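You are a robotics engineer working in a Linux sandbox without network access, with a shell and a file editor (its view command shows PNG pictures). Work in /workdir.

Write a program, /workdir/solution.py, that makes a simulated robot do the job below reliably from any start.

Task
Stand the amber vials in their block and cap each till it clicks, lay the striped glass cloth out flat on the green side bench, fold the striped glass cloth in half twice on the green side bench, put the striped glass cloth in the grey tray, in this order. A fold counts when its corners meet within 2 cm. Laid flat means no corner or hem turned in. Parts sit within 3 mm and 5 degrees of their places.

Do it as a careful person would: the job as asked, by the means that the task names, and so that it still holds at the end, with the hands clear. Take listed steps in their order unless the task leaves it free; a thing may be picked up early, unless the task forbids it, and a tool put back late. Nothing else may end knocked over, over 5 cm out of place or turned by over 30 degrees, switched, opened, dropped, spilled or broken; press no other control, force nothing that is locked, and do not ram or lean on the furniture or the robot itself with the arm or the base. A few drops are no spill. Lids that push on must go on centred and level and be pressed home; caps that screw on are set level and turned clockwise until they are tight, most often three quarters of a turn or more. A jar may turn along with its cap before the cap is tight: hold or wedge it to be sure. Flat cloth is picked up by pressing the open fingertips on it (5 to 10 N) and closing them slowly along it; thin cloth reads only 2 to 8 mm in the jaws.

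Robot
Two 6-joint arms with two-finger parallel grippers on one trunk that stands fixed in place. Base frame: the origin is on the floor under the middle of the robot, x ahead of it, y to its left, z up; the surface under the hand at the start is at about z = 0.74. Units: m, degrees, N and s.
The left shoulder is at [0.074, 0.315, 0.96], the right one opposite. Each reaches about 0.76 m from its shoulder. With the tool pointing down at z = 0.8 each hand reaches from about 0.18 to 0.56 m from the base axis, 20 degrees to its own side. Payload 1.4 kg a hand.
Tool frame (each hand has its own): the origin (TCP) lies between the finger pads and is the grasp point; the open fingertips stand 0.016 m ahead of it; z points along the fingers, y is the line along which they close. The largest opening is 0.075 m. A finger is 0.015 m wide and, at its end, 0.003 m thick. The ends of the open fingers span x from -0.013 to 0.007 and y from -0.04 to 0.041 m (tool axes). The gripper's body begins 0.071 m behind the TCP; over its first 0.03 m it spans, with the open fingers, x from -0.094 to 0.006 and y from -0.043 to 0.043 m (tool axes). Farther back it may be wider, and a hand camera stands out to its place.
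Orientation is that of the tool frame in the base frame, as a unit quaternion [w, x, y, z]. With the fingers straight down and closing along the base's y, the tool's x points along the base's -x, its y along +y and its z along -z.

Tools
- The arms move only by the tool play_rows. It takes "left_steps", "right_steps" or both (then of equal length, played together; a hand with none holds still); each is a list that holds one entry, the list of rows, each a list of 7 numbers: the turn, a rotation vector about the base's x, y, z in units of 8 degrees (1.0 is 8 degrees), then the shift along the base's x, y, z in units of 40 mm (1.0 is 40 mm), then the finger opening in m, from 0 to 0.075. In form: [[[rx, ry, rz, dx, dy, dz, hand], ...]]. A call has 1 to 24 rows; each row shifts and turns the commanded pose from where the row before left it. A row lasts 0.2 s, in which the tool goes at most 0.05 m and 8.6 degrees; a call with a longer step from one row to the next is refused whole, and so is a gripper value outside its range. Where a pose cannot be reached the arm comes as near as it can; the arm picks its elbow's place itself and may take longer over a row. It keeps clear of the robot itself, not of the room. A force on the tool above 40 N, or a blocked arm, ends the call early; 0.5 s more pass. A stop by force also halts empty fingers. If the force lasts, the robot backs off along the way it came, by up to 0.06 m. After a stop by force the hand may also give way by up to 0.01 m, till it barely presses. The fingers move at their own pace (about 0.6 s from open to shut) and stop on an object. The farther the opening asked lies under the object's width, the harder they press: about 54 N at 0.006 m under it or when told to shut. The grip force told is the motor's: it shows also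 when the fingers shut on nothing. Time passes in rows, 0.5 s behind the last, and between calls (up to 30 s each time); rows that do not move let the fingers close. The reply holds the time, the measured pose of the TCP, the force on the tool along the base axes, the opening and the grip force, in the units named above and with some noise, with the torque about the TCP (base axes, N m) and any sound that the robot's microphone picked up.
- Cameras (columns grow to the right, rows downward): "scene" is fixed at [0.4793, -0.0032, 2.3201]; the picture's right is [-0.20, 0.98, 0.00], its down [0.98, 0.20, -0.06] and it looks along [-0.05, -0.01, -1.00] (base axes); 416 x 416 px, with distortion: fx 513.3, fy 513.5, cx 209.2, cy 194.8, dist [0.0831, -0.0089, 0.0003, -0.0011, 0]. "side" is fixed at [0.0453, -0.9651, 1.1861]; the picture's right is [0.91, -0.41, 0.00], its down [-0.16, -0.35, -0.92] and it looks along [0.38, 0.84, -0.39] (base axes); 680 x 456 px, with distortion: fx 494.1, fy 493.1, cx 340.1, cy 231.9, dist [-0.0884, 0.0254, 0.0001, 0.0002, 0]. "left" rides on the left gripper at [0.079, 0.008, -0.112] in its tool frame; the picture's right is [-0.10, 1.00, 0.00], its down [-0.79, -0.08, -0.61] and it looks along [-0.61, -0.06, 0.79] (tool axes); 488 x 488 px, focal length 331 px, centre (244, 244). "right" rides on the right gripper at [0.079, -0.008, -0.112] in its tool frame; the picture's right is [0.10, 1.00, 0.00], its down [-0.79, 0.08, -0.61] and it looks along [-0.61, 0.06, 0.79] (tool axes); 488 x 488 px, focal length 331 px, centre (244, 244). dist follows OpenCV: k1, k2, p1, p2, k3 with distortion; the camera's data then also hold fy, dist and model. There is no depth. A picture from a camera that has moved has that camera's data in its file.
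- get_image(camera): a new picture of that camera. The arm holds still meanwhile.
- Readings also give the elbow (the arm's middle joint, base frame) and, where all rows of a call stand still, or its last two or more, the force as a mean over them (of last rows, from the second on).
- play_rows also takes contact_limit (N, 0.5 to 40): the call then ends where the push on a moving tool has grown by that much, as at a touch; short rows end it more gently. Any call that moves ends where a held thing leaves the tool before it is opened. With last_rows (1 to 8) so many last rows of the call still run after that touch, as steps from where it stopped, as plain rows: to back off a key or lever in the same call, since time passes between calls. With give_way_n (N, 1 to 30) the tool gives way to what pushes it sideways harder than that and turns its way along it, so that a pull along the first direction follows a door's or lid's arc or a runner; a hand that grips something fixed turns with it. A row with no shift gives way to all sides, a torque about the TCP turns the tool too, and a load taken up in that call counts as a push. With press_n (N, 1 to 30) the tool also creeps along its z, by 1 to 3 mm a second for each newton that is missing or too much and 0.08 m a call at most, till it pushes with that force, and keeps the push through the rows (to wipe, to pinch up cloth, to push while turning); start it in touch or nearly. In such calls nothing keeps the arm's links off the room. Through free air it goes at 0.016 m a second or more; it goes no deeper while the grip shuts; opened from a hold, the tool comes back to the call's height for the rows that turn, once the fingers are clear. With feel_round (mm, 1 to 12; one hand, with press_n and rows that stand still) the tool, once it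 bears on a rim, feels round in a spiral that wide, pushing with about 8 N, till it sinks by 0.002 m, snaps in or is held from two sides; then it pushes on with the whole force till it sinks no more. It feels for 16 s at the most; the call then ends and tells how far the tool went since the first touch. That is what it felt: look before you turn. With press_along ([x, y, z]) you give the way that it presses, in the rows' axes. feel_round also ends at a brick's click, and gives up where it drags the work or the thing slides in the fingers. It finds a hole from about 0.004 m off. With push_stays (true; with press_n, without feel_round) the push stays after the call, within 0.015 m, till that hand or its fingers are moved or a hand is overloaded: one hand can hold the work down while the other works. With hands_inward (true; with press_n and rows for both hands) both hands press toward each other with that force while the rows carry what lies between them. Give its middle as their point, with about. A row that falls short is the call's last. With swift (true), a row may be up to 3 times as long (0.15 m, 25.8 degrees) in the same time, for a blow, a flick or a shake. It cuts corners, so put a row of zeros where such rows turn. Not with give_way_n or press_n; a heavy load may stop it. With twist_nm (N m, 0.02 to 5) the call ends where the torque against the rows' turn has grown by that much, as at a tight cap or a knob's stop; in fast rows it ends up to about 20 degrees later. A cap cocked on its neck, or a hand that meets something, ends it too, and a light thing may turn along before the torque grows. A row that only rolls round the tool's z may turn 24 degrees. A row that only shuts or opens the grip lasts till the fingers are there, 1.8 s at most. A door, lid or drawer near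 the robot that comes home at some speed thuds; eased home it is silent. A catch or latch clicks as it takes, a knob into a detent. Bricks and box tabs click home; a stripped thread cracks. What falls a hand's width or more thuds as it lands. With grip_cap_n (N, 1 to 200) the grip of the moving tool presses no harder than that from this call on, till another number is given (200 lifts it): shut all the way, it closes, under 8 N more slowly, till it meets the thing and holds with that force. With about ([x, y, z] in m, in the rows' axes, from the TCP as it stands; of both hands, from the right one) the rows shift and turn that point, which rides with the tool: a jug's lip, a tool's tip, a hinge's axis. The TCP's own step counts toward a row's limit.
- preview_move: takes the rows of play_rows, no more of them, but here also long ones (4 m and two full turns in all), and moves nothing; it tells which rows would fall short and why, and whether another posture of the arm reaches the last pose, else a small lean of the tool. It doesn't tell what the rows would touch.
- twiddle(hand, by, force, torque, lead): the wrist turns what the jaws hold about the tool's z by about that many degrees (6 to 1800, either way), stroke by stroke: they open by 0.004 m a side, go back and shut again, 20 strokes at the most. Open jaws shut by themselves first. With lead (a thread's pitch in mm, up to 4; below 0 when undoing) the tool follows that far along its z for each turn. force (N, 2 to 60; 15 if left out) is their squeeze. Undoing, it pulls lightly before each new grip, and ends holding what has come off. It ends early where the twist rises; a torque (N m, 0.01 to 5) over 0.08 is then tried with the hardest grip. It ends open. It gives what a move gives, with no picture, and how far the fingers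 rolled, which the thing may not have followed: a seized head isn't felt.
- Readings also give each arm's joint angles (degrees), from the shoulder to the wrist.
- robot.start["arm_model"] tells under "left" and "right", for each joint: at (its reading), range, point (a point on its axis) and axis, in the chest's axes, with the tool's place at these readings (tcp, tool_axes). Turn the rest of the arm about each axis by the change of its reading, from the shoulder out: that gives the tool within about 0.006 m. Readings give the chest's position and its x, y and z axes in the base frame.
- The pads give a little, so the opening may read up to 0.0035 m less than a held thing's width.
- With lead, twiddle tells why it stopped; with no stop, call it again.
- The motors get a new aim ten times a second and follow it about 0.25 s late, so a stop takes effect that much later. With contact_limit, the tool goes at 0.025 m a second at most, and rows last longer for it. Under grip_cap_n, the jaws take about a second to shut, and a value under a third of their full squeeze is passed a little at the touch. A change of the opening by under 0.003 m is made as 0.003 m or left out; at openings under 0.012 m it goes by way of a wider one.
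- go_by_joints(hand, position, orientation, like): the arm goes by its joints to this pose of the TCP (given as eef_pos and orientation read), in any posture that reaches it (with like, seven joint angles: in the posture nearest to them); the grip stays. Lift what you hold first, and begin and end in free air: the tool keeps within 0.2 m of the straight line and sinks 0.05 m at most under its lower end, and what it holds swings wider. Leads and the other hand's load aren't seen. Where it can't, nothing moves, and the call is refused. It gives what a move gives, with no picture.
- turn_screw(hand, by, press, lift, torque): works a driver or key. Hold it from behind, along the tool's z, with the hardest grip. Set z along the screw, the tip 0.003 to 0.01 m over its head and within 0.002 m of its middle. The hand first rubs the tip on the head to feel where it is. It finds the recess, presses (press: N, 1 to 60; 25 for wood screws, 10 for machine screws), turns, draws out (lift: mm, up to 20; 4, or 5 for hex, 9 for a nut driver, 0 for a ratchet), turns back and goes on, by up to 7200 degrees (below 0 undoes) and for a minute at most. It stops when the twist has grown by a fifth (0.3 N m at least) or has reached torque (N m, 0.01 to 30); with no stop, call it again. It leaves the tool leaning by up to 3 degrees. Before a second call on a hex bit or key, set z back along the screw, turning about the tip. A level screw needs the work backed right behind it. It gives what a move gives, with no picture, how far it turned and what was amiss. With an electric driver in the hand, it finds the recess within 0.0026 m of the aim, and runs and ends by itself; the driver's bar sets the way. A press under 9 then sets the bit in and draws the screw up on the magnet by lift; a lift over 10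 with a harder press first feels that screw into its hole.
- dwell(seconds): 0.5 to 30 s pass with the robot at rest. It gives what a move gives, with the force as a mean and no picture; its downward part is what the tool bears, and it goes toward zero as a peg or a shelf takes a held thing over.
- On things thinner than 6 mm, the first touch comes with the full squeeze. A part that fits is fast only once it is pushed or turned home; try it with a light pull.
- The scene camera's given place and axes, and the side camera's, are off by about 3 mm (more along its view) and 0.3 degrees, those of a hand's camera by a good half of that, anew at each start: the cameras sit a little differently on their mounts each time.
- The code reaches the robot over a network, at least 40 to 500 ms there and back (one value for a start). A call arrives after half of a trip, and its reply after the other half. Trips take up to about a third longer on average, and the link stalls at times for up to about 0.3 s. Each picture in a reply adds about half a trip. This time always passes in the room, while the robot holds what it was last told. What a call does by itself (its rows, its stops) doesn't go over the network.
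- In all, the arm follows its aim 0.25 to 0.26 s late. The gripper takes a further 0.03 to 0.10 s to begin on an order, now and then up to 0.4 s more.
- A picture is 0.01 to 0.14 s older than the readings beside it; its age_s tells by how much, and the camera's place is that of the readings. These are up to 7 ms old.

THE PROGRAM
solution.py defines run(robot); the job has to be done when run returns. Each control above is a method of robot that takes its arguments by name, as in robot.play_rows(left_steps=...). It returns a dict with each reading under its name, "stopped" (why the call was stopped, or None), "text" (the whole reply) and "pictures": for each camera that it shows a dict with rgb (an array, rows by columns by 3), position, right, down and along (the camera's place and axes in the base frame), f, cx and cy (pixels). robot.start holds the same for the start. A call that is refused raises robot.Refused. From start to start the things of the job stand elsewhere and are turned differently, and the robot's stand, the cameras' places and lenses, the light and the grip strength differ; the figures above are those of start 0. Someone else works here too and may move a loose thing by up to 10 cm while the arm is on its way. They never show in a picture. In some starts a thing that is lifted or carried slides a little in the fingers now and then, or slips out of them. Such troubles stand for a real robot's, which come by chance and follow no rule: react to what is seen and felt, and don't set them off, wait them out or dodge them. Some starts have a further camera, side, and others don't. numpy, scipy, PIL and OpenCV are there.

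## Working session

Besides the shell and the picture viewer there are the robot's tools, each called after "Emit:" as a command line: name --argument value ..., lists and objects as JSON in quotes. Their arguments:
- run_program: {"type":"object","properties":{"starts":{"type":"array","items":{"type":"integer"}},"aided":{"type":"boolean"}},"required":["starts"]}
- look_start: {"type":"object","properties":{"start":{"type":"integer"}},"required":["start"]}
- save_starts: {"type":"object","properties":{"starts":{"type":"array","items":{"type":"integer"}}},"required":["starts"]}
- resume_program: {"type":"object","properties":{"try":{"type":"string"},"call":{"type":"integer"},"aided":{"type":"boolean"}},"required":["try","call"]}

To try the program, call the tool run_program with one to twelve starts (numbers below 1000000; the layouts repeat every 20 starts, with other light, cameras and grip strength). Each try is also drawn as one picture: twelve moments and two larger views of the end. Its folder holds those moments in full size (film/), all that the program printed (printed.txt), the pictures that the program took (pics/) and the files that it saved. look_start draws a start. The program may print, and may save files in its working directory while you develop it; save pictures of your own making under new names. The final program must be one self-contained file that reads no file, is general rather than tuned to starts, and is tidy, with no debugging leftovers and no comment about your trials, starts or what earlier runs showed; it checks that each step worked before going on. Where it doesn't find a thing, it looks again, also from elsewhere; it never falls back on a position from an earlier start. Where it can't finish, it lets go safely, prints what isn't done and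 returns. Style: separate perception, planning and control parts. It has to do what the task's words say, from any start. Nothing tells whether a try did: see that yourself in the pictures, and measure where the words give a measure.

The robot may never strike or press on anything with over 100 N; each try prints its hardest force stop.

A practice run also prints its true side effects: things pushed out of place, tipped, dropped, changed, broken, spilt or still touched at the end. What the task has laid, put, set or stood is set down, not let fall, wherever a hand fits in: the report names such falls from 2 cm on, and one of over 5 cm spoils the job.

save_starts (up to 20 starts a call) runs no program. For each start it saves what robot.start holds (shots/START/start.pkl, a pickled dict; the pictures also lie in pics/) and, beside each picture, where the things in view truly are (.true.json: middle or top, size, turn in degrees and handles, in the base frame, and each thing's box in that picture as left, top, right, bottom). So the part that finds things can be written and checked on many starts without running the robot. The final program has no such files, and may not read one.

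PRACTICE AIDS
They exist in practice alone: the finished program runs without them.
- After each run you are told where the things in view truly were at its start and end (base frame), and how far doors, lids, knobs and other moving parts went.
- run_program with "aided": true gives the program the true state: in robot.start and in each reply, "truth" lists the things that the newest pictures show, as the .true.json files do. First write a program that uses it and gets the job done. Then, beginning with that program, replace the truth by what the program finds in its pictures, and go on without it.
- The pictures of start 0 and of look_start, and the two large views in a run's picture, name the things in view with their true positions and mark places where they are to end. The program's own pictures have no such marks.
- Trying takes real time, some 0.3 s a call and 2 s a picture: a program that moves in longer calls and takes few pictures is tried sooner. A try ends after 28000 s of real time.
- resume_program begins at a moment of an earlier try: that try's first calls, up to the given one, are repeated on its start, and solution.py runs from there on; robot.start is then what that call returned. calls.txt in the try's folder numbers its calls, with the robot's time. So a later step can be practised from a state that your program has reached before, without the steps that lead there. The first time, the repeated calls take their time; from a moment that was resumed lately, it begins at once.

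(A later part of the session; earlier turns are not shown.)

```bash
cd /workdir; cat src/e_ucloth.py
```

```text
# =====================================================================================================
# The job: making room for the cloth
# =====================================================================================================

OPT = dict(nip=0.048, margin=0.01, press=13.0, path=((.25, .076, 25), (.5, .12, 60), (.72, .1, 85), (.92, .045, 62), (1, .011, 55)), ahead=0.02, rise=0.012, depth=0.02, full=0.5, bias=0.007, over=0.08, top=0.036, span=0.03, skim=0.005, inside=0.01, iron=10.0, lean1=22, wide1=0.05, slack=1.0)


class Mover:
    """Slides the tray or the block along the bench, and back again."""

    def __init__(self, tips, mark, hand):
        self.tips, self.arms, self.model, self.hand = tips, tips.arms, tips.arms.model[hand], hand
        self.mark, self.home = mark, None
        if hand == "right":
            self.name, self.size, self.top = "tray", TRAY_SIZE, TRAY_TOP - 0.01
            self.handle, self.heading, self.width = vec(0, TRAY_SIZE[1] / 2 - 0.003, BENCH_Z + 0.012), 0.0, 0.003
        else:
            self.name, self.size, self.top = "block", BLOCK_SIZE, BLOCK_TOP
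            self.handle, self.heading, self.width = vec(0, 0, BENCH_Z + 0.007), -90.0, BLOCK_SIZE[0]

    def rim(self):
        return self.mark.placed(rectangle(self.size, self.top, 0.01, 0.0)[0])

    def fits(self, view):
        view = copy.copy(view)
        view.clear = view.clear.copy()
        if self.name == "block":
            hide_vials(view, self.mark)
        return self.mark.follow(view, (14, 8, 4, 2)) > 0.5

    def find(self):
        """Looks where it stands now."""
        mark, before = self.mark, self.mark.pose
        for turn in (0, 30, -30):
            pose = gaze(self.model, at_height(before, self.top), 0.2 + 0.8 * max(self.size), turn, 0, 130)
            if pose is None:
                continue
            self.tips.go({self.hand: pose})
            view = self.arms.picture(self.hand)
            for start in (before, None):
                mark.pose = find_box(view, self.size, self.top, np.degrees(before[2]) + np.arange(-90, 90, 5))[1] if start is None else start
                if mark.pose is not None and self.fits(view):
                    note(self.name, mark.pose, turn, start is None)
                    return
        mark.pose = before
        raise Trouble("the %s was not found" % self.name)

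    def slide(self, goal):
        arms, hand, wide = self.arms, self.hand, min(self.width + 0.027, OPEN)
        share, poses = plan_slide(self.model, self.mark, self.handle, self.heading, goal)
        if poses is None:
            raise Trouble("the %s is out of reach" % self.name)
        self.tips.go({hand: (poses[0][0] + 0.035 * UP, poses[0][1])}, wide)
        arms.settle(hand, within=0.002)
        stopped = arms.move(hand, *poses[0], speed=0.04)
        if not stopped and arms.pose(hand)[0][2] < poses[0][0][2] + 0.008:
            arms.send({hand: [(*arms.told[hand], opening) for opening in (*np.linspace(wide, self.width, 4), 0, 0)]})
            note("  rim", arms.opening(hand))
            if arms.opening(hand) > max(self.width - 0.005, 0.0005):
                arms.through([{hand: pose} for pose in poses[1:]], speed=0.06)
            arms.relax(hand)
            arms.hold({hand: wide}, rows=2)
        arms.move(hand, *moved(self.model, arms.goal[hand], 0.07 * UP), speed=0.08)
        self.mark.pose = self.mark.pose + share * (goal - self.mark.pose)

    def bring(self, goal):
        self.home = self.mark.pose if self.home is None else self.home
        for slack in (1.0, 1.0, 1.0, 1.3, 1.6, 2.0):
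            if norm((self.mark.pose - goal) / (0.015, 0.012, 0.08)) < slack:
                return
            if slack < 2:
                self.slide(goal)
                self.find()
        raise Trouble("the %s could not be moved" % self.name)

    def put_back(self):
        if self.home is not None:
            self.find()
            self.bring(self.home)


# =====================================================================================================
# The job: the cloth
# =====================================================================================================

HANG_SPOT, HANG_HEIGHT, TIP_HEIGHT = vec(0.45, 0.0, BENCH_Z), 0.67, 0.11


class ClothWork:
    """Spreads the cloth, folds it twice and puts it in the tray."""

    STEPS = ("lay the cloth flat", "fold the cloth once", "fold the cloth twice", "put the cloth in the tray")
    TIME_ALLOWED = 1800.0

    def __init__(self, place):
        self.arms, self.survey, self.models = place.arms, place.survey, place.models
        self.tips = Fingertips(self.arms)
        self.tray, self.block = Mover(self.tips, self.survey.tray, "right"), Mover(self.tips, self.survey.block, "left")
        self.edge = self.survey.bench.pose[0]
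        self.centre = vec(max(self.edge + 0.025, 0.28) + CLOTH_WIDTH / 2, max(self.survey.ends[0] + 0.51, 0.02), BENCH_Z)
        self.crease = vec(max(self.edge + 0.03, 0.3), 0.1, BENCH_Z)
        self.began, self.done = self.arms.reading["t"], dict.fromkeys(self.STEPS, False)

    def spot(self, ahead=0.0, left=0.0, height=0.0):
        """A point measured from the middle of the cloth's place."""
        return self.centre + (ahead, left, height)

    def make_room(self):
        """Slides the block and the tray out of the cloth's place."""
        tray, block, ends = self.survey.tray, self.survey.block, self.survey.ends
        self.tips.park(*HANDS)
        if self.block.home is None and self.block.rim()[:, 1].min() < 0.44:
            self.block.find()
            yaw = -np.radians(nearest_heading(self.models["left"], block.pose, -90))
            self.block.bring(vec(0.59, min(ends[1] - 0.07, 0.43), yaw))
            self.tips.park("left")
        self.tray.find()
        goal = vec(max(self.edge + 0.18, 0.44), max(self.centre[1] - 0.47, ends[0] + 0.105), 0)
        if self.tray.rim()[:, 1].max() > goal[1] + TRAY_SIZE[1] / 2 + 0.01 or norm((tray.pose - goal) / (0.05, 0.1, 0.3)) > 1:
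            self.tray.bring(goal)

    def room(self):
        posts = [(x, y, 0.026, VIAL_TOP) for x, y, _ in self.survey.block.placed(hole_centres())]
        return Room(posts + [(x, y, 0.004, TRAY_TOP) for x, y, _ in self.tray.rim()], self.survey)

    def nearer_hand(self, point):
        return min(HANDS, key=lambda hand: self.models[hand].distance(point))

    def views(self, targets, rest=1):
        """Pictures from above of {hand: point}."""
        poses = {h: gaze(self.models[h], p, 0.42, -self.models[h].radial(p), 0, 110) for h, p in targets.items()}
        poses = {hand: pose for hand, pose in poses.items() if pose is not None}
        if poses:
            self.tips.go(poses)
            self.arms.hold(dict.fromkeys(poses, OPEN), rows=rest)
        return [self.arms.picture(hand) for hand in poses]

    def look(self, hand=None):
        """Maps the cloth, looking on where its outline runs out of sight or where it is not found.

        Both hands look over the cloth's place; the left one alone over the folded cloth, the right one alone into the tray."""
        if hand is None:
            stations = [{h: self.spot(ahead, 0.17 * SIDE[h]) for h in HANDS} for ahead in (-0.11, 0.09)]
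        else:
            self.tips.park(other(hand))
            middle = self.crease + 0.075 * AHEAD if hand == "left" else at_height(self.survey.tray.pose, BENCH_Z)
            stations = [{hand: middle + way * (0.14 if hand == "left" else 0.06) * LEFT} for way in (1, -1)]
        views = self.views(stations[0], 7) + self.views(stations[1], 1 if hand is None else 3)
        elsewhere = [at_height(self.survey.tray.pose, BENCH_Z), self.spot(0, 0.45), self.spot(-0.22), self.spot(0.25)]
        for _ in range(6):
            seen = ClothMap(views, self.survey)
            if not seen.found() or self.survey.tray.covers(seen.outline, TRAY_SIZE, 0.015).sum() > 25:
                seen = ClothMap(views, self.survey, in_tray=True)
            unseen = seen.unseen_rim() if seen.found() else []
            if seen.found() and len(unseen) < 8 or not seen.found() and not elsewhere:
                break
            target = unseen[len(unseen) // 2] if seen.found() else elsewhere.pop(0)
            hand = self.nearer_hand(target)
            self.tips.park(other(hand))
            views += self.views({hand: target}, 4)
        show(seen, "look", views)
        if not seen.found():
            raise Trouble("the cloth was not found")
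        quad = Quad(seen); tell_quad(quad)
        return quad

    # ----- spreading -----

    def lay(self, paths, speed=0.2):
        """Takes the hanging cloth to the start of the paths, lets it come to rest and lays it."""
        self.tips.carry({h: shifted(path[0], 0.01 * UP) for h, path in paths.items()}, speed=0.12)
        self.arms.hold(dict.fromkeys(paths, 0.0), rows=4)
        self.tips.carry(*[dict(zip(paths, places)) for places in zip(*paths.values())][1:], speed=speed)

    def trail(self, hand):
        """Lets the cloth hang from one hand and lays it out in a line, so that its lowest corner shows."""
        tips, side, model = self.tips, SIDE[hand], self.models[hand]
        end = turned(model, self.centre + (0.11, 0.24 * side, 0), 0.0)
        for back in np.arange(0.2, -0.1, -0.02):
            way = end[:3] - vec(max(self.edge + 0.08, 0.3), self.centre[1] - back * side, BENCH_Z)
            path = plan_lay(end, unit(way), 0.55, norm(way))
            if reachable(model, path):
                break
        tips.park(other(hand))
        tips.carry({hand: shifted(end, (0.4 - end[0], 0.1 * side - end[1], 0.4)) if tips.tip(hand)[2] > BENCH_Z + 0.2
                    else np.r_[at_height(tips.tip(hand), BENCH_Z + 0.3), tips.angles[hand][0], 0, 0]},
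                   {hand: shifted(path[0], 0.11 * unit(way) + 0.02 * UP)})
        self.lay({hand: path})
        tips.release(hand)

    def catch_lowest(self, hand, heading):
        """Lets the cloth hang from the other hand, which has this heading, and takes its lowest tip."""
        tips, model, holder, height = self.tips, self.models[hand], other(hand), HANG_HEIGHT
        for _ in range(6):
            tips.carry({holder: turned(self.models[holder], HANG_SPOT + height * UP, heading)})
            views = []
            for turn in (45, 90):
                tips.go({hand: gaze(model, HANG_SPOT + TIP_HEIGHT * UP, 0.34, -turn * SIDE[hand] - model.radial(HANG_SPOT), 40)})
                self.arms.hold({hand: OPEN}, rows=4)
                views.append(self.arms.picture(hand)); hanging(views[-1], self.survey, HANG_SPOT)
            tip = find_lowest_tip(views, self.survey, HANG_SPOT)
            if tip is None:
                height = height - 0.11 if height > 0.4 else HANG_HEIGHT
            elif tip[2] < BENCH_Z + TIP_HEIGHT - 0.035 and height < HANG_HEIGHT:
                height = min(height + BENCH_Z + TIP_HEIGHT - tip[2], HANG_HEIGHT)
            else:
                vary("catch", None)
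                if tips.catch(hand, *plan_catch(hand, at_height(tip, max(tip[2], BENCH_Z + 0.06)))):
                    return
        raise Trouble("the hanging cloth was not caught")

    def hang(self, grasp, places, wide):
        """Pinches the cloth, passes it from hand to hand by its lowest tip till two opposite corners are held, and lays it."""
        tips, (holder,) = self.tips, places
        headings = {holder: places[holder][3] + grasp.turn(holder)}
        tips.park(other(holder))
        tips.pinch(places, wide + 0.005)
        tips.carry({holder: vec(*at_height(tips.tip(holder), BENCH_Z + 0.3), places[holder][3], 0, 0)})
        for passes_left in (3, 2, 1, 0):
            hand = other(holder)
            self.catch_lowest(hand, headings[holder])
            headings[hand], length = -90 * SIDE[hand], tips.apart()
            if length > OPT["full"] or not passes_left:
                break
            ends = self.pair(HANG_SPOT + 0.6 * UP, 0.24, headings)
            ends[holder][2] -= np.sqrt(max((length - 0.03) ** 2 - 0.24 ** 2, 0))
            tips.carry(self.pair(HANG_SPOT + 0.42 * UP, max(length - 0.03, 0.24), headings), ends)
            tips.release(holder)
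            tips.park(holder)
            holder = hand
        apart = self.stretch(0.42, headings)
        truth("stretched", "side")
        self.lay_down(self.pair(self.spot(0.02 - CLOTH_WIDTH / 2, -0.02), apart, headings), -AHEAD, 0.31 if apart < 0.5 else 0.26)
        tips.release(*HANDS)

    def pair(self, centre, apart, headings, tilt=0.0):
        return {h: turned(self.models[h], centre + SIDE[h] * apart / 2 * LEFT, headings[h], tilt) for h in HANDS}

    def stretch(self, height, headings):
        """Lifts the cloth with both hands and parts them until it is taut. Tells how far apart they then are."""
        tips, centre, apart = self.tips, self.spot(-0.03, 0, height), max(self.tips.apart() - 0.025, 0.23)
        tips.carry(self.pair(centre, apart, headings))
        while tips.apart() > apart - 0.014 and apart < 0.6:
            apart += 0.025
            tips.carry(self.pair(centre, apart, headings))
        note("  taut %.3f %.3f" % (apart, tips.apart()))
        return tips.apart()

    def lay_down(self, ends, way, top, speed=0.2, lean=0.0):
        """Lays what hangs from the hands, with as long a run as the arms and the bench allow."""
        farthest = min(0.76, self.edge + BENCH_DEPTH - 0.05)
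        for run in np.arange(top + 0.17, 0.1, -0.015):
            paths = {h: plan_lay(end, way, top, run, lean) for h, end in ends.items()}
            if all(0.21 < path[0][0] < farthest and reachable(self.models[h], [shifted(path[0], 0.01 * UP)] + path)
                   for h, path in paths.items()):
                break
        note("  lay", way[0], "top %.3f run %.3f" % (top, run))
        self.lay(paths, speed)

    def spread_by(self, grasp, places, wide):
        """Takes the cloth by the ends of a long edge, stretches it and lays it so that it trails."""
        tips, headings = self.tips, {h: places[h][3] + grasp.turn(h) for h in HANDS}
        tips.pinch(places, wide)
        tips.carry({h: shifted(tips.place(h), 0.06 * UP + 0.008 * unit(tips.tip(other(h)) - tips.tip(h))) for h in HANDS})
        apart = self.stretch(0.36, headings)
        self.lay_down(self.pair(self.spot(grasp.side * (0.02 - CLOTH_WIDTH / 2)), apart + 0.012, headings), -grasp.side * AHEAD, 0.31)
        tips.smooth_out(HANDS, wide)

    def smooth_corner(self, corner, outward):
        """Strokes a corner outward, as nearly along its diagonal as the hand can."""
        hand = self.nearer_hand(corner)
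        self.tips.park(other(hand))
        for turn in (0, 12, -12, 25, -25):
            stroke = Stroke(self.models[hand], self.room(), corner - OPT["inside"] * outward, direction(bearing(outward) + turn))
            if stroke.place is not None:
                return self.tips.stroke(hand, stroke, 0.004, 7, 4, 0.016)
        raise Trouble("the corner is out of reach")

    def spread(self):
        """Works on the cloth until it lies flat, or until time is up and it at least lies open."""
        plan = SpreadPlan(self.models)
        while True:
            quad = self.look()
            if plan.is_done(quad) or self.lateness() > 1 and quad.is_open():
                return quad
            corner = plan.stuck_corner(quad)
            if corner is not None:
                vary("iron", corner)
                self.attempt(self.smooth_corner, *quad.true_corner(corner))
                continue
            choice = plan.choose(quad, self.room())
            if choice is None or self.lateness() > 1.3:
                raise Trouble("the cloth could not be laid flat")
            grasp, places = choice
            vary("edge" if grasp.side else "hang", grasp)
            if self.attempt(self.spread_by if grasp.side else self.hang, grasp, places, plan.wide):
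                plan.worked(grasp)
            else:
                plan.failed(grasp)

    # ----- folding and putting away -----

    def fold_lengthwise(self, quad):
        """Lifts the cloth by the middles of its short hems and lays it down doubled, the crease toward the robot."""
        tips, wide, middles = self.tips, OPT["wide1"], {h: quad.hem_middle(SIDE[h]) for h in HANDS}
        places = {h: bench_place(self.models[h], point + 0.02 * inward, bearing(inward)) for h, (point, inward) in middles.items()}
        note("  midline", [np.round(middles[h][0][:2] * 1e3).tolist() for h in HANDS])
        tips.pinch(places, wide)
        hang, apart = (CLOTH_WIDTH - wide) / 2, norm((places["left"] - places["right"])[:3]) + 0.004
        ends = self.pair(self.crease, apart, {h: -90 * SIDE[h] for h in HANDS}, PINCH_TILT)
        tips.carry({h: shifted(tips.place(h), (hang + 0.02) * UP) for h in HANDS}, speed=0.1)
        truth("turned", None)
        self.lay_down(ends, -AHEAD, hang + 0.008, 0.12, OPT["lean1"])
        tips.release(*HANDS)

    def fold_across(self, quad):
        """Nips the right end of the doubled cloth and lays it on the left end, looking on the way where that has got to."""
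        tips, hand, (edge, inward), (hem, back) = self.tips, "left", quad.end(-1, OPT["ahead"]), quad.end(1, OPT["ahead"])
        nip = Nip(self.models[hand], edge, inward)
        tips.pinch({hand: nip.place}, nip.wide, OPT["press"], nip.sweep)
        start = shifted(nip.place, nip.sweep)
        end = vec(*(hem + (nip.depth - OPT["bias"]) * back), bearing(-back) - 90, start[4], 0)
        note("  nip", np.round(edge * 1e3), np.round(hem * 1e3), np.round(start, 3), np.round(end, 3)); mark_places({0: end})
        *path, last = plan_turnover(start, end)
        tips.carry(*[{hand: place} for place in path[:3]], speed=0.12)
        truth("turned", hand)
        tips.carry(*[{hand: place} for place in path[3:]], speed=0.1)
        self.arms.settle(hand, within=0.002)
        offset = edge_offset(self.arms.picture(hand), hem, back)
        truth("over", hand); note("  offset %.1f" % (offset * 1e3))
        tips.carry({hand: shifted(last, offset * back)}, speed=0.1)
        self.arms.settle(hand, within=0.002)
        truth("laid", hand); note("  at", np.round((tips.tip(hand) - end[:3] - offset * back) * 1e3))
        tips.release(hand)

    def stow(self, quad):
        """Brings the tray beside the folded cloth, takes the cloth by its last crease and draws it into the tray."""
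        tips, hand, (edge, inward) = self.tips, "right", quad.end(-1)
        tips.park(other(hand))
        self.tray.find()
        self.tray.bring(vec(quad.centre[0], edge[1] - 0.1 - TRAY_SIZE[0] / 2, np.pi / 2))
        tips.scoop(hand, Scoop(self.models[hand], edge, inward))
        path = [{hand: place} for place in plan_stow(self.survey.tray)]
        tips.carry(*path[:2], speed=0.08)
        truth("carried", hand)
        tips.carry(*path[2:], speed=0.08)
        truth("laid", hand)
        tips.release(hand)

    def is_stowed(self, quad):
        return self.survey.tray.covers(quad.seen.outline, TRAY_SIZE, 0.0).all()

    # ----- the whole -----

    def lateness(self):
        """How much of the time allowed for the cloth has passed."""
        return (self.arms.reading["t"] - self.began) / self.TIME_ALLOWED

    def attempt(self, step, *arguments):
        """Does a step, and lets go safely if it does not work. Tells whether it did."""
        try:
            step(*arguments)
        except Trouble as trouble:
            note("TROUBLE", trouble)
            self.let_go()
            return False
        return True

    def repeat(self, step, quad, as_before):
        """Does a step and looks at the result, again as long as the cloth lies as before."""
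        for _ in range(3):
            vary(step.__name__, None)
            self.attempt(step, quad)
            quad = self.look("right" if step == self.stow else "left")
            if not as_before(quad):
                break
        return quad

    def is_good(self, quad, times):
        """Whether a fold is good enough to go on with; once time is up, any is."""
        note("  mismatch %.2f" % quad.mismatch(times))
        return quad.is_folded(times) and (quad.mismatch(times) < OPT["slack"] or self.lateness() > 1)

    def work_through(self):
        """One go at all the steps. It ends at the first that did not come out well."""
        done = self.done = dict.fromkeys(self.STEPS, False)
        self.make_room()
        quad = self.spread()
        done[self.STEPS[0]] = quad.is_flat(0.55)
        quad = self.repeat(self.fold_lengthwise, quad, lambda quad: quad.is_flat(0.55))
        if not self.is_good(quad, 1):
            return
        done[self.STEPS[1]] = quad.mismatch(1) < 1.5
        quad = self.repeat(self.fold_across, quad, lambda quad: quad.is_folded(1) and quad.mismatch(1) < 1.5)
        if not self.is_good(quad, 2):
            return
        quad = self.repeat(self.stow, quad, lambda quad: quad.is_folded(2) and not self.is_stowed(quad))
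        done[self.STEPS[2]] = quad.mismatch(2) < 1.5
        done[self.STEPS[3]] = self.is_stowed(quad) and self.is_good(quad, 2)

    def run(self):
        for _ in range(12):
            self.attempt(self.work_through)
            if self.done[self.STEPS[3]] or self.lateness() > 1.15:
                break
        for mover in (self.tray, self.block):
            self.done["put the %s back" % mover.name] = any(self.attempt(self.put_back, mover) for _ in range(2))

    def put_back(self, mover):
        self.tips.park(*HANDS)
        mover.put_back()

    def let_go(self):
        """After a step that did not work: lays down what is held, and frees the hands."""
        arms, tips = self.arms, self.tips
        holders, shut = [hand for hand in HANDS if tips.holds(hand)], [hand for hand in HANDS if arms.jaws[hand] == 0]
        if tips.apart() < 0.26:
            tips.part()
        try:
            if holders and max(tips.tip(hand)[2] for hand in holders) < BENCH_Z + 0.05:
                tips.smooth_out(shut, 0.05)
            elif len(holders) == 1:
                self.trail(holders[0])
            elif holders:
                pairs = [self.pair(self.spot(ahead, 0, height), max(tips.apart() - 0.02, 0.24), dict.fromkeys(HANDS, 0.0))
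                         for ahead, height in ((-0.07, 0.35), (0.1, 0.015))]
                tips.carry(*pairs)
        except Trouble as trouble:
            note("TROUBLE in let_go", trouble)
        low = [hand for hand in HANDS if arms.jaws[hand] == 0]
        if low:
            tips.release(*low)
```

```bash
cd /workdir; cat src/c_uplan.py src/d_ucloth.py
```

```text
# =====================================================================================================
# Planning: holding cloth. A place is (x, y, z, heading, tilt, roll) of a hand's fingertips.
# =====================================================================================================

TIP = vec(0.003, 0.0, 0.016)
AHEAD, LEFT = vec(1, 0, 0), vec(0, 1, 0)
SIDE = {"left": 1.0, "right": -1.0}
MOST_TWIST, PINCH_TILT, CATCH_TILT, CLEAN_CORNER = 108.0, 18.0, 70.0, 0.8


def other(hand):
    return HANDS[1 - HANDS.index(hand)]


def shifted(place, by):
    return place + np.r_[by, 0, 0, 0]


def least_angle(model, tips, axes_at, least, most):
    """The angle nearest to zero at which the arm reaches all these tips with these axes, or None."""
    def reached(angle):
        R = axes_at(angle)
        return all(model.margin(tip - R @ TIP, R) > 4 for tip in tips)

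    good = next((angle for angle in sorted(range(least, most + 1, 5), key=abs) if reached(angle)), None)
    if good:
        bad = good - 5 * np.sign(good)
        for _ in range(4):
            good, bad = ((good + bad) / 2, bad) if reached((good + bad) / 2) else (good, (good + bad) / 2)
    return good


def bench_place(model, point, heading, tilt=PINCH_TILT, roll=0.0):
    """The place on this point with a tilt as near to the wished one as the arm reaches, or None."""
    tips = [at_height(point + out * direction(model.radial(point)), BENCH_Z + up) for out, up in ((0.012, 0.02), (-0.015, -0.004))]
    extra = least_angle(model, tips, lambda angle: tool_axes(heading, tilt + angle, roll), -45, int(50 - tilt))
    return None if extra is None else vec(*point[:3], heading, tilt + extra, roll)


def nearest_heading(model, point, heading):
    """The heading or its opposite, whichever twists the wrist less."""
    return model.radial(point) + wrap(2 * (heading - model.radial(point))) / 2


def leaning(model, tip, axes):
    """The pose with the fingertips here and these axes, but leaning away from the arm's base as far as it must."""
    axis = np.cross(direction(model.radial(tip)), UP)

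    def axes_at(angle):
        return rot(np.radians(angle) * axis) @ axes

    angle = least_angle(model, [tip], axes_at, -40, 45 if tip[2] < BENCH_Z + 0.04 else 100)
    return None if angle is None else (tip - axes_at(angle) @ TIP, axes_at(angle))


def carry_pose(model, place):
    return leaning(model, place[:3], tool_axes(*place[3:]))


def moved(model, pose, by):
    """The pose shifted by so much, leaning if it must."""
    p, R = pose
    return leaning(model, p + R @ TIP + by, R) or (p + by, R)


def turned(model, point, heading, tilt=0.0):
    """The place at this point whose heading is as near to the given one as the wrist allows."""
    radial = model.radial(point)
    return vec(*point, radial + np.clip(heading - radial, -MOST_TWIST, MOST_TWIST), tilt, 0)


def reachable(model, places):
    return all(carry_pose(model, place) is not None for a, b in zip(places, places[1:]) for place in np.linspace(a, b, 4))


def plan_carry(model, start, stops, counts):
    """Poses from the start pose through the places, with so many rows from each to the next; None if out of reach."""
    places = np.vstack([np.linspace(a, b, count + 1)[1:] for a, b, count in zip(stops, stops[1:], counts)])
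    poses = [carry_pose(model, place) for place in np.vstack([stops[0], places])]
    if any(pose is None for pose in poses):
        return None
    first = rotvec(start[1] @ poses[0][1].T)
    fade = min(1 + np.degrees(norm(first)) / 5, len(places))
    axes = [rot(first * max(1 - row / fade, 0)) @ R for row, (_, R) in enumerate(poses)][1:]
    return [(place[:3] - R @ TIP, R) for place, R in zip(places, axes)]


def plan_pinch(model, room, point, wish, turn=0.0):
    """(cost, place) for a pinch at the point that closes about across the wished heading and is then turned by so much."""
    cloud, best = hand_cloud(model, 0.06), (np.inf, None)
    for change, flip in ((change, flip) for change in sorted(range(-90, 91, 15), key=abs) for flip in (0, 180)):
        twist = wrap(wish + change + flip - model.radial(point))
        cost = (change / 30) ** 2 + abs(twist) / 300 + max(abs(twist) - 100, abs(twist + turn) - 100, 0) / 20
        place = bench_place(model, point, model.radial(point) + twist) if cost < best[0] else None
        if place is not None and point[0] - 0.022 * abs(direction(place[3])[1]) > room.wall - BENCH_DEPTH + 0.003:
            gap = room.clearance(point + (cloud - TIP) @ tool_axes(*place[3:]).T)
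            cost += abs(place[4] - PINCH_TILT) / 25 + (place[4] < 10) + (3 * max(1 - gap / 0.01, 0)) ** 2
            best = (cost, place) if cost < best[0] else best
    return best


class Nip:
    """A grip on both layers at an edge: one fingertip pins them, and the other sweeps the edge up against it."""

    def __init__(self, model, edge, inward):
        self.wide, self.depth = OPT["nip"], OPT["nip"] - OPT["margin"]
        heading, self.sweep = bearing(inward) - 90, (self.wide / 2 + 0.005) * inward
        middle, roll = edge + (self.depth - self.wide / 2) * inward + 0.001 * UP, np.degrees(0.0025 / self.wide)
        places = [bench_place(model, point, heading, roll=roll) for point in (middle, middle + self.sweep)]
        self.place = None if any(place is None for place in places) else vec(*middle, *max(places, key=lambda place: place[4])[3:])


class Stroke:
    """Smooths a corner: one fingertip skims outward over it and comes down near its end, the other follows."""

    RUN_UP = 0.04

    def __init__(self, model, room, end, way):
        self.way, self.place, least, self.wide = way, None, 12.0, OPT["span"]
        last, cloud = end - (self.wide / 2 + 0.0015) * way, hand_cloud(model, self.wide)
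        for heading in (model.radial(last) + wrap(bearing(way) + turn - model.radial(last)) for turn in (90, -90)):
            places = [bench_place(model, point, heading, 8.0) for point in (last, last - self.RUN_UP * way)]
            if all(place is not None for place in places):
                tilt = max((place[4] for place in places), key=lambda tilt: abs(tilt - 8.0))
                gap = room.clearance(last + (cloud - TIP) @ tool_axes(heading, tilt).T)
                cost = abs(tilt - 8.0) / 10 + abs(heading - model.radial(last)) / 100 + (4 * max(1 - gap / 0.01, 0)) ** 2
                if cost < least:
                    self.place, least = vec(*last, heading, tilt, 0), cost


class Scoop:
    """A flat grip on a crease: the hand lies on its side, and the lower fingertip goes under the crease's bulge."""

    WIDE, ROLL, UNDER, RUN_UP = 0.045, 42.0, 0.016, 0.028

    def __init__(self, model, edge, inward):
        heading, self.inward = bearing(inward) - 90, inward
        self.half = (self.WIDE / 2 + 0.003) * tool_axes(heading, 0, self.ROLL)[:, 1]
        self.place = bench_place(model, edge + self.UNDER * inward + self.half, heading, 0.0, self.ROLL)


def plan_slide(model, mark, handle, heading, goal):
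    """(share, poses) for sliding a landmark by this point of it toward the goal: all the way if one grip reaches, else half."""
    for share in (1.0, 0.5):
        steps = np.linspace(mark.pose, mark.pose + share * (goal - mark.pose), 9)
        turn = nearest_heading(model, steps[4], heading + np.degrees(steps[4, 2])) - np.degrees(steps[4, 2])
        for tilt in sorted(range(-15, 46, 5), key=abs):
            poses = [exact_pose(vec(*mark.placed(handle, (*step, 0)), np.degrees(step[2]) + turn, tilt, 0)) for step in steps]
            if min(model.margin(p + z * UP, R) for p, R in poses for z in (0, 0.07)) > 3:
                return share, poses
    return 0.0, None


def plan_turnover(start, end):
    """Places for carrying an end of the cloth over onto the other end, the fingers coming to point back at the crease."""
    return [start + share * (end - start) + (0, 0, height, 0, 0, -lean) for share, height, lean in OPT["path"]]


def plan_catch(hand, tip):
    """Places before and round the lowest tip of hanging cloth, for a hand that comes level from its own side."""
    heading = -90 * SIDE[hand]
    return [vec(*(tip + OPT["rise"] * UP + depth * tool_axes(heading, CATCH_TILT)[:, 2]), heading, CATCH_TILT, 0) for depth in (-0.07, OPT["depth"])]


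def plan_stow(tray):
    """Places for drawing the folded cloth by its crease over the tray's rim and along its floor."""
    return [vec(*tray.placed((along, -0.004, BENCH_Z + height)), np.degrees(tray.pose[2]) - 90, 0, roll) for along, height, roll in
            ((0.22, OPT["over"], 42), (0.1, OPT["over"], 42), (-0.06, 0.04, 32), (-0.11, 0.018, 25))]


def plan_lay(end, way, top, run, lean=0.0):
    """Places for laying what hangs from this height, as the fingertips go so far along the way to the end.

    The path is shallowest where the cloth touches down, so that its hem trails and does not curl under."""
    roll = lean * np.sign(np.cross(way, direction(end[3]))[2])
    return [shifted(end, height * UP - back * way) + (0, 0, 0, 0, 0, share * roll) for back, height, share in
            ((run, top, 0), (0.55 * run + 0.014, 0.64 * top + 0.01, 0), (0.03, 0.027, 0.9), (0, 0.008 + 0.0002 * lean, 1))]


def exact_pose(place):
    R = tool_axes(*place[3:])
    return place[:3] - R @ TIP, R


def arm_gap(models, places):
    """The least distance between the two arms with the fingertips at these places or close over them."""
    gaps = []
    for height in (0.0, 0.06):
        left, right = (models[h].balls(*exact_pose(shifted(places[h], height * UP))) for h in HANDS)
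        gaps.append((np.linalg.norm(left[:, None, :3] - right[:, :3], axis=2) - left[:, 3:] - right[:, 3]).min())
    return min(gaps)


# =====================================================================================================
# Planning: where to take the cloth next in order to spread it
# =====================================================================================================

class Grasp:
    """Tips of the cloth to be pinched, {hand: tip}. For a long edge, side is 1 if the cloth lies beyond it, else -1."""

    def __init__(self, merit, tips, side=0):
        self.merit, self.tips, self.side = merit, tips, side

    def turn(self, hand):
        """How far the hand must turn, after the pinch, for the cloth to hang untwisted toward the other hand."""
        tip = self.tips[hand]
        across = self.tips[other(hand)].point - tip.point if self.side else tip.inward
        return wrap(-90 * SIDE[hand] - bearing(tip.long if self.side and tip.is_corner() and tip.long @ across > 0 else across))


def tip_pairs(seen):
    return [dict(left=a, right=b) for a in seen.tips for b in seen.tips if a.point[1] - b.point[1] > 0.2]


def edge_grasps(seen):
    """The long edges that show: by two like corners, or by a corner and the tip toward which its hem runs."""
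    for tips in tip_pairs(seen):
        corner, end = sorted(tips.values(), key=lambda tip: -tip.match)
        way, length = unit(end.point - corner.point), norm(end.point - corner.point)
        if not corner.is_corner() or not 0.28 < length < 0.505:
            continue
        across = np.cross(unit(tips["left"].point - tips["right"].point), UP)
        side = np.sign((corner.short - corner.long * (corner.short @ way)) @ across)
        hem = max(seen.shows_hem(corner.point, end.point, side * across),
                  seen.shows_hem(corner.point, corner.point + 0.33 * corner.long, corner.short) - 0.2)
        askew = np.degrees(np.arccos(np.clip(corner.long @ way, -1, 1)))
        if end.is_corner() and end.red_hem == corner.red_hem and end.long @ way < 0 and askew < 60 and hem > 0.1:
            yield Grasp(1 + corner.match + 2 * end.match + hem / 2 - 2 * abs(length - CLOTH_LENGTH), tips, side)
        elif end.match < 0.8 and askew < 25 and hem > 0.4 and length > 0.34:
            yield Grasp(corner.match + hem - 5 * abs(length - CLOTH_LENGTH) - askew / 50, tips, side)


def single_grasps(seen, models):
    """Single tips: corners first, then those that stick out far."""
    middle = seen.cells.mean(axis=0)
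    return [Grasp(3 * norm(tip.point - middle) + 2 * max(tip.match, 0), {hand: tip})
            for tip in seen.tips for hand in [min(HANDS, key=lambda hand: models[hand].distance(tip.point))]]


def unfolding_grasps(quad):
    """For a cloth that lies folded, the free corners of its top layer."""
    left, right = (min(quad.seen.tips, key=lambda tip: norm(tip.point - corner)) for corner in quad.corners[[3, 2]])
    return [Grasp(0, dict(left=left, right=right), -1)] * quad.is_folded(1) + [Grasp(0, dict(left=left))] * quad.is_folded(2)


def handy_grasps(seen, models):
    """Any places along the outline, the better the nearer they are to the middle of a hand's reach."""
    tips = [Tip(seen, number) for number in range(0, len(seen.outline), 30)]
    return [Grasp(-10 * norm(tip.point - models[hand].middle), {hand: tip}) for tip in tips for hand in HANDS]


class SpreadPlan:
    """Chooses the grasps that take the cloth from a heap to a diagonal, to a long edge, and by its edges till it lies flat."""

    def __init__(self, models):
        self.models, self.shunned = models, []
        self.widest, self.stale, self.misses, self.steps = 0.0, 0, 0, 0
        self.open_looks, self.free, self.flawed, self.wide = 0, np.zeros(4), np.zeros(4), None

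    def is_done(self, quad):
        """Whether the cloth lies flat. The longer it has been worked on, the less sharply its corners need show."""
        self.open_looks += quad.is_open()
        self.flawed = np.where(self.free, 1.5, self.flawed) * (quad.matches < CLEAN_CORNER) * quad.is_open()
        self.free = np.zeros(4)
        return quad.is_flat(np.interp(self.open_looks, (4, 10), (CLEAN_CORNER, 0.55)))

    def stuck_corner(self, quad):
        """The number of a corner that stays turned in although it has hung free, or None."""
        number = int(np.argmin(np.where(self.flawed >= 1, quad.matches, 2)))
        if self.flawed[number] < 1 or np.sort(quad.matches)[2] < 0.55:
            return None
        self.flawed[number] -= 0.5 + (self.flawed[number] < 1.2)
        return number

    def best_of(self, grasps, room):
        """(grasp, {hand: place}) for the best of the grasps that the hands can make, or None."""
        def worth(grasp):
            return grasp.merit - sum(norm(tip.point - point) < 0.025 for tip in grasp.tips.values() for point in self.shunned) / 2

        best = (-np.inf, None)
        for grasp in sorted(grasps, key=worth, reverse=True)[:8]:
            if worth(grasp) > best[0]:
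                plans = {hand: plan_pinch(self.models[hand], room, tip.point + 0.62 * self.wide * tip.inward, bearing(tip.inward),
                                          grasp.turn(hand)) for hand, tip in grasp.tips.items()}
                places, cost = {hand: plan[1] for hand, plan in plans.items()}, sum(plan[0] for plan in plans.values())
                if cost < 25 and (len(places) == 1 or arm_gap(self.models, places) > 0.012) and worth(grasp) - cost / 15 > best[0]:
                    best = (worth(grasp) - cost / 15, (grasp, places))
        return best[1]

    def choose(self, quad, room):
        """(grasp, {hand: place}) for the next step, or None. Sets how wide the fingers are to open."""
        seen, fresh = quad.seen, self.steps == self.misses
        self.widest, self.stale = max(self.widest, seen.area), 0 if seen.area > self.widest + 0.04 else self.stale + 1
        self.steps, self.wide = self.steps + 1, OPT["top"] + 0.006 * self.misses
        choice = self.best_of(unfolding_grasps(quad), room) if fresh and self.misses < 2 else None
        if choice is not None:
            return choice
        self.wide = 0.045 + 0.012 * (self.misses % 3)
        edges = [grasp for grasp in edge_grasps(seen) if self.stale < (9 if seen.area > 0.88 else 4 if grasp.merit > 2 else 3)]
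        for grasps in (edges, single_grasps(seen, self.models), handy_grasps(seen, self.models)):
            choice = choice or self.best_of(grasps, room)
        return choice

    def worked(self, grasp):
        self.widest, self.misses, self.shunned, self.free = self.widest * abs(grasp.side), 0, [], vec(-1, -1, 1, 1) * grasp.side > 0

    def failed(self, grasp):
        self.misses, self.shunned = self.misses + 1, self.shunned + [tip.point for tip in grasp.tips.values()]


class Fingertips:
    """Pinches cloth, carries it and lets it go."""

    def __init__(self, arms):
        self.arms, self.angles = arms, {hand: np.zeros(3) for hand in HANDS}

    def place(self, hand):
        p, R = self.arms.goal[hand]
        return vec(*(p + R @ TIP), *self.angles[hand])

    def tip(self, hand):
        p, R = self.arms.pose(hand)
        return p + R @ TIP

    def apart(self):
        return norm(self.tip("left") - self.tip("right"))

    def holds(self, hand):
        return self.arms.jaws[hand] == 0 and self.arms.opening(hand) > 0.0002

    def through(self, stations, speed):
        stopped = self.arms.through(stations, speed=speed)
        if stopped:
            raise Trouble("the hands were stopped: " + stopped)

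    def go(self, poses, jaws=OPEN):
        """Takes empty hands to {hand: pose}, well above all that is on the bench."""
        arms, height = self.arms, BENCH_Z + 0.12

        def high(hand, pose):
            return pose if pose[0][2] > height - 0.01 else moved(arms.model[hand], pose, (height - pose[0][2]) * UP)

        stations = [{h: high(h, arms.goal[h]) for h in poses if arms.goal[h][0][2] <= height - 0.01},
                    {h: (*high(h, pose), jaws) for h, pose in poses.items()},
                    {h: pose for h, pose in poses.items() if pose[0][2] <= height - 0.01}]
        self.through([station for station in stations if station], 0.22)

    def park(self, *hands):
        self.go({hand: lookout(self.arms.model[hand], 45, 45) for hand in hands})

    def carry(self, *stops, speed=0.15):
        """Moves hands that hold the cloth through stops, each {hand: place}."""
        arms, hands = self.arms, list(stops[0])
        places = {h: np.array([self.place(h)] + [stop[h] for stop in stops]) for h in hands}
        steps = [np.diff(places[h], axis=0) for h in hands]
        seconds = np.max([np.maximum(np.linalg.norm(s[:, :3], axis=1) / speed, np.linalg.norm(s[:, 3:], axis=1) / 35)
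                          for s in steps], axis=0)
        counts = np.maximum(np.ceil(seconds / ROW_TIME), 1).astype(int)
        poses = {h: plan_carry(arms.model[h], arms.goal[h], places[h], counts) for h in hands}
        if any(track is None for track in poses.values()):
            note(places)
            raise Trouble("a place is out of reach")
        self.angles.update({h: places[h][-1, 3:] for h in hands})
        stopped = arms.follow({h: [(p, R, 0.0) for p, R in poses[h]] for h in hands})
        if stopped:
            raise Trouble("the hands were stopped: " + stopped)
        if not all(map(self.holds, hands)):
            raise Trouble("the cloth slipped out of the fingers")

    def over(self, places, height):
        """The poses at this height over {hand: place}."""
        poses = {h: exact_pose(place) for h, place in places.items()}
        return {h: (p + height * UP, R) if height < 0.021 else moved(self.arms.model[h], (p, R), height * UP)
                for h, (p, R) in poses.items()}

    def hover(self, places, wide):
        """Brings the open fingertips close over {hand: place}."""
        self.go(self.over(places, 0.05), wide)
        self.through([self.over(places, 0.015)], 0.1)
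        self.arms.settle(*places, within=0.002)

    def rub(self, places, first, last, newtons, sweep=0 * UP):
        """Presses the fingertips down, slowly changes their opening, and lifts them a little.

        Two hands meanwhile move along the line between them, so that they neither pull nor push the cloth there."""
        arms, drift = self.arms, dict.fromkeys(places, sweep)
        for hand in places if len(places) > 1 else ():
            way = unit((places[other(hand)] - places[hand])[:3])
            drift[hand] = (first - last) / 2 * abs(direction(places[hand][3] + 90) @ way) * way
        done = 0.0
        for _ in range(3):
            poses = self.over({h: shifted(place, done * drift[h]) for h, place in places.items()}, -0.001)
            stopped = arms.through([{h: (*pose, first + done * (last - first)) for h, pose in poses.items()}], speed=0.04)
            stopped = stopped or arms.push({h: -newtons * UP for h in places}, rows=2)
            note("  pressed", *[(h[0], np.round((self.tip(h) - places[h][:3]) * 1e3), np.round(places[h][3:5]), float(arms.force(h)[2])) for h in places])
            parts = np.r_[np.linspace(done, 1, int((1 - done) * abs(last - first) / 0.007) + 2)[1:], 1, 1, 1, 1]
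            stopped = stopped or arms.send({h: [(arms.told[h][0] + (s - done) * drift[h], arms.told[h][1], first + s * (last - first))
                                                for s in parts] for h in places})
            if not stopped or "held thing" not in stopped:
                break
            done = max(np.clip((arms.opening(h) - first) / (last - first), 0, 1) for h in places)
            done = 1.0 if done > 0.75 else done
        if stopped:
            arms.hold(dict.fromkeys(places, last), rows=4)
        self.through([self.over({h: shifted(place, drift[h]) for h, place in places.items()}, 0.02)], 0.06)
        self.angles.update({h: place[3:] for h, place in places.items()})

    def pinch(self, places, wide, newtons=8.0, sweep=0 * UP):
        if any(place is None for place in places.values()):
            raise Trouble("the cloth is out of reach")
        mark_places(places)
        self.hover(places, wide)
        self.rub(places, wide, 0.0, newtons, sweep)
        note("  lifted", *[(h[0], self.arms.opening(h)) for h in places])
        if not all(map(self.holds, places)):
            raise Trouble("the fingers did not catch the cloth")

    def stroke(self, hand, stroke, height, newtons, rows=3, closure=0.0):
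        """Skims outward at this height and presses the fingertips down at the end."""
        arms, place = self.arms, {hand: stroke.place}
        before = {hand: shifted(stroke.place, -stroke.RUN_UP * stroke.way)}
        mark_places(place)
        self.hover(before, stroke.wide)
        self.through([self.over(before, height)], 0.04)
        arms.settle(hand, within=0.0015)
        low = self.tip(hand)[2]
        self.through([self.over(place, height)], 0.04)
        high = self.tip(hand)[2]
        self.through([self.over(place, 0.0)], 0.04)
        arms.push({hand: -newtons * UP}, rows=2)
        note("  skim %.1f %.1f" % (1e3 * (low - BENCH_Z), 1e3 * (high - BENCH_Z)), np.round((self.tip(hand) - stroke.place[:3]) * 1e3), np.round(stroke.place[3:5]))
        openings = [stroke.wide - share * closure for share in (0.5, *[1] * rows, 0.5, 0, 0)]
        arms.send({hand: [(*arms.told[hand], opening) for opening in openings]})
        self.through([self.over(place, 0.02)], 0.06)

    def scoop(self, hand, scoop):
        """Slides one fingertip along the bench under a crease, and shuts the other on it."""
        arms, place, wide = self.arms, scoop.place, scoop.WIDE
        if place is None:
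            raise Trouble("the cloth is out of reach")
        before = {hand: shifted(place, -scoop.RUN_UP * scoop.inward)}
        self.hover(before, wide)
        self.through([self.over(before, 0.001)], 0.04)
        arms.push({hand: -3 * UP}, rows=2)
        p, R = arms.told[hand]
        track = [(p + s * scoop.RUN_UP * scoop.inward, R, wide) for s in (0.25, 0.5, 0.75, 1, 1)]
        track += [(track[-1][0] - s * scoop.half, R, (1 - s) * wide) for s in (0.15, 0.3, 0.45, 0.6, 0.8, 1, 1, 1, 1)]
        if arms.send({hand: track}):
            arms.hold({hand: 0.0}, rows=4)
        self.through([self.over({hand: shifted(place, -scoop.half)}, 0.02)], 0.06)
        self.angles[hand] = place[3:]
        note("  lifted", arms.opening(hand))
        if not self.holds(hand):
            raise Trouble("the fingers did not catch the cloth")

    def catch(self, hand, before, place):
        """Takes hanging cloth at a place, coming from the one before. Tells whether it did, and goes back if not."""
        self.through([{hand: (*exact_pose(before), OPEN)}], 0.15)
        self.through([{hand: exact_pose(place)}], 0.08)
        self.arms.settle(hand, within=0.004, tries=1)
        truth("round", hand)
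        self.arms.hold({hand: 0.0}, rows=5)
        self.angles[hand] = place[3:]
        note("  caught", self.arms.opening(hand), np.round((self.tip(hand) - place[:3]) * 1e3), "apart %.3f" % self.apart())
        truth("shut", hand)
        if not self.holds(hand):
            self.arms.hold({hand: OPEN}, rows=2)
            self.through([{hand: exact_pose(before)}], 0.15)
        return self.holds(hand)

    def smooth_out(self, hands, wide):
        """Lets go of cloth that is held just over the bench, and draws out the pleat that the pinch made."""
        places = {h: bench_place(self.arms.model[h], at_height(self.place(h), BENCH_Z), *self.angles[h][:2]) for h in hands}
        if any(place is None for place in places.values()):
            return self.release(*hands)
        self.through([self.over(places, 0.008)], 0.06)
        self.rub(places, 0.0, wide, 5.0)

    def part(self):
        """Moves each hand out to its own side, away from the other."""
        for hand in HANDS:
            p, R = self.arms.told[hand]
            self.arms.send({hand: [(p + 0.045 * SIDE[hand] * LEFT + 0.01 * UP, R, self.arms.jaws[hand])]})
            self.arms.relax(hand)

    def release(self, *hands):
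        """Opens the fingers and draws them back."""
        arms = self.arms
        arms.send({h: [(*arms.told[h], opening) for opening in (0.008, 0.016, 0.025)] for h in hands})
        arms.through([{h: moved(arms.model[h], arms.goal[h], 0.02 * UP - 0.035 * arms.goal[h][1][:, 2]) for h in hands}], speed=0.1)
```

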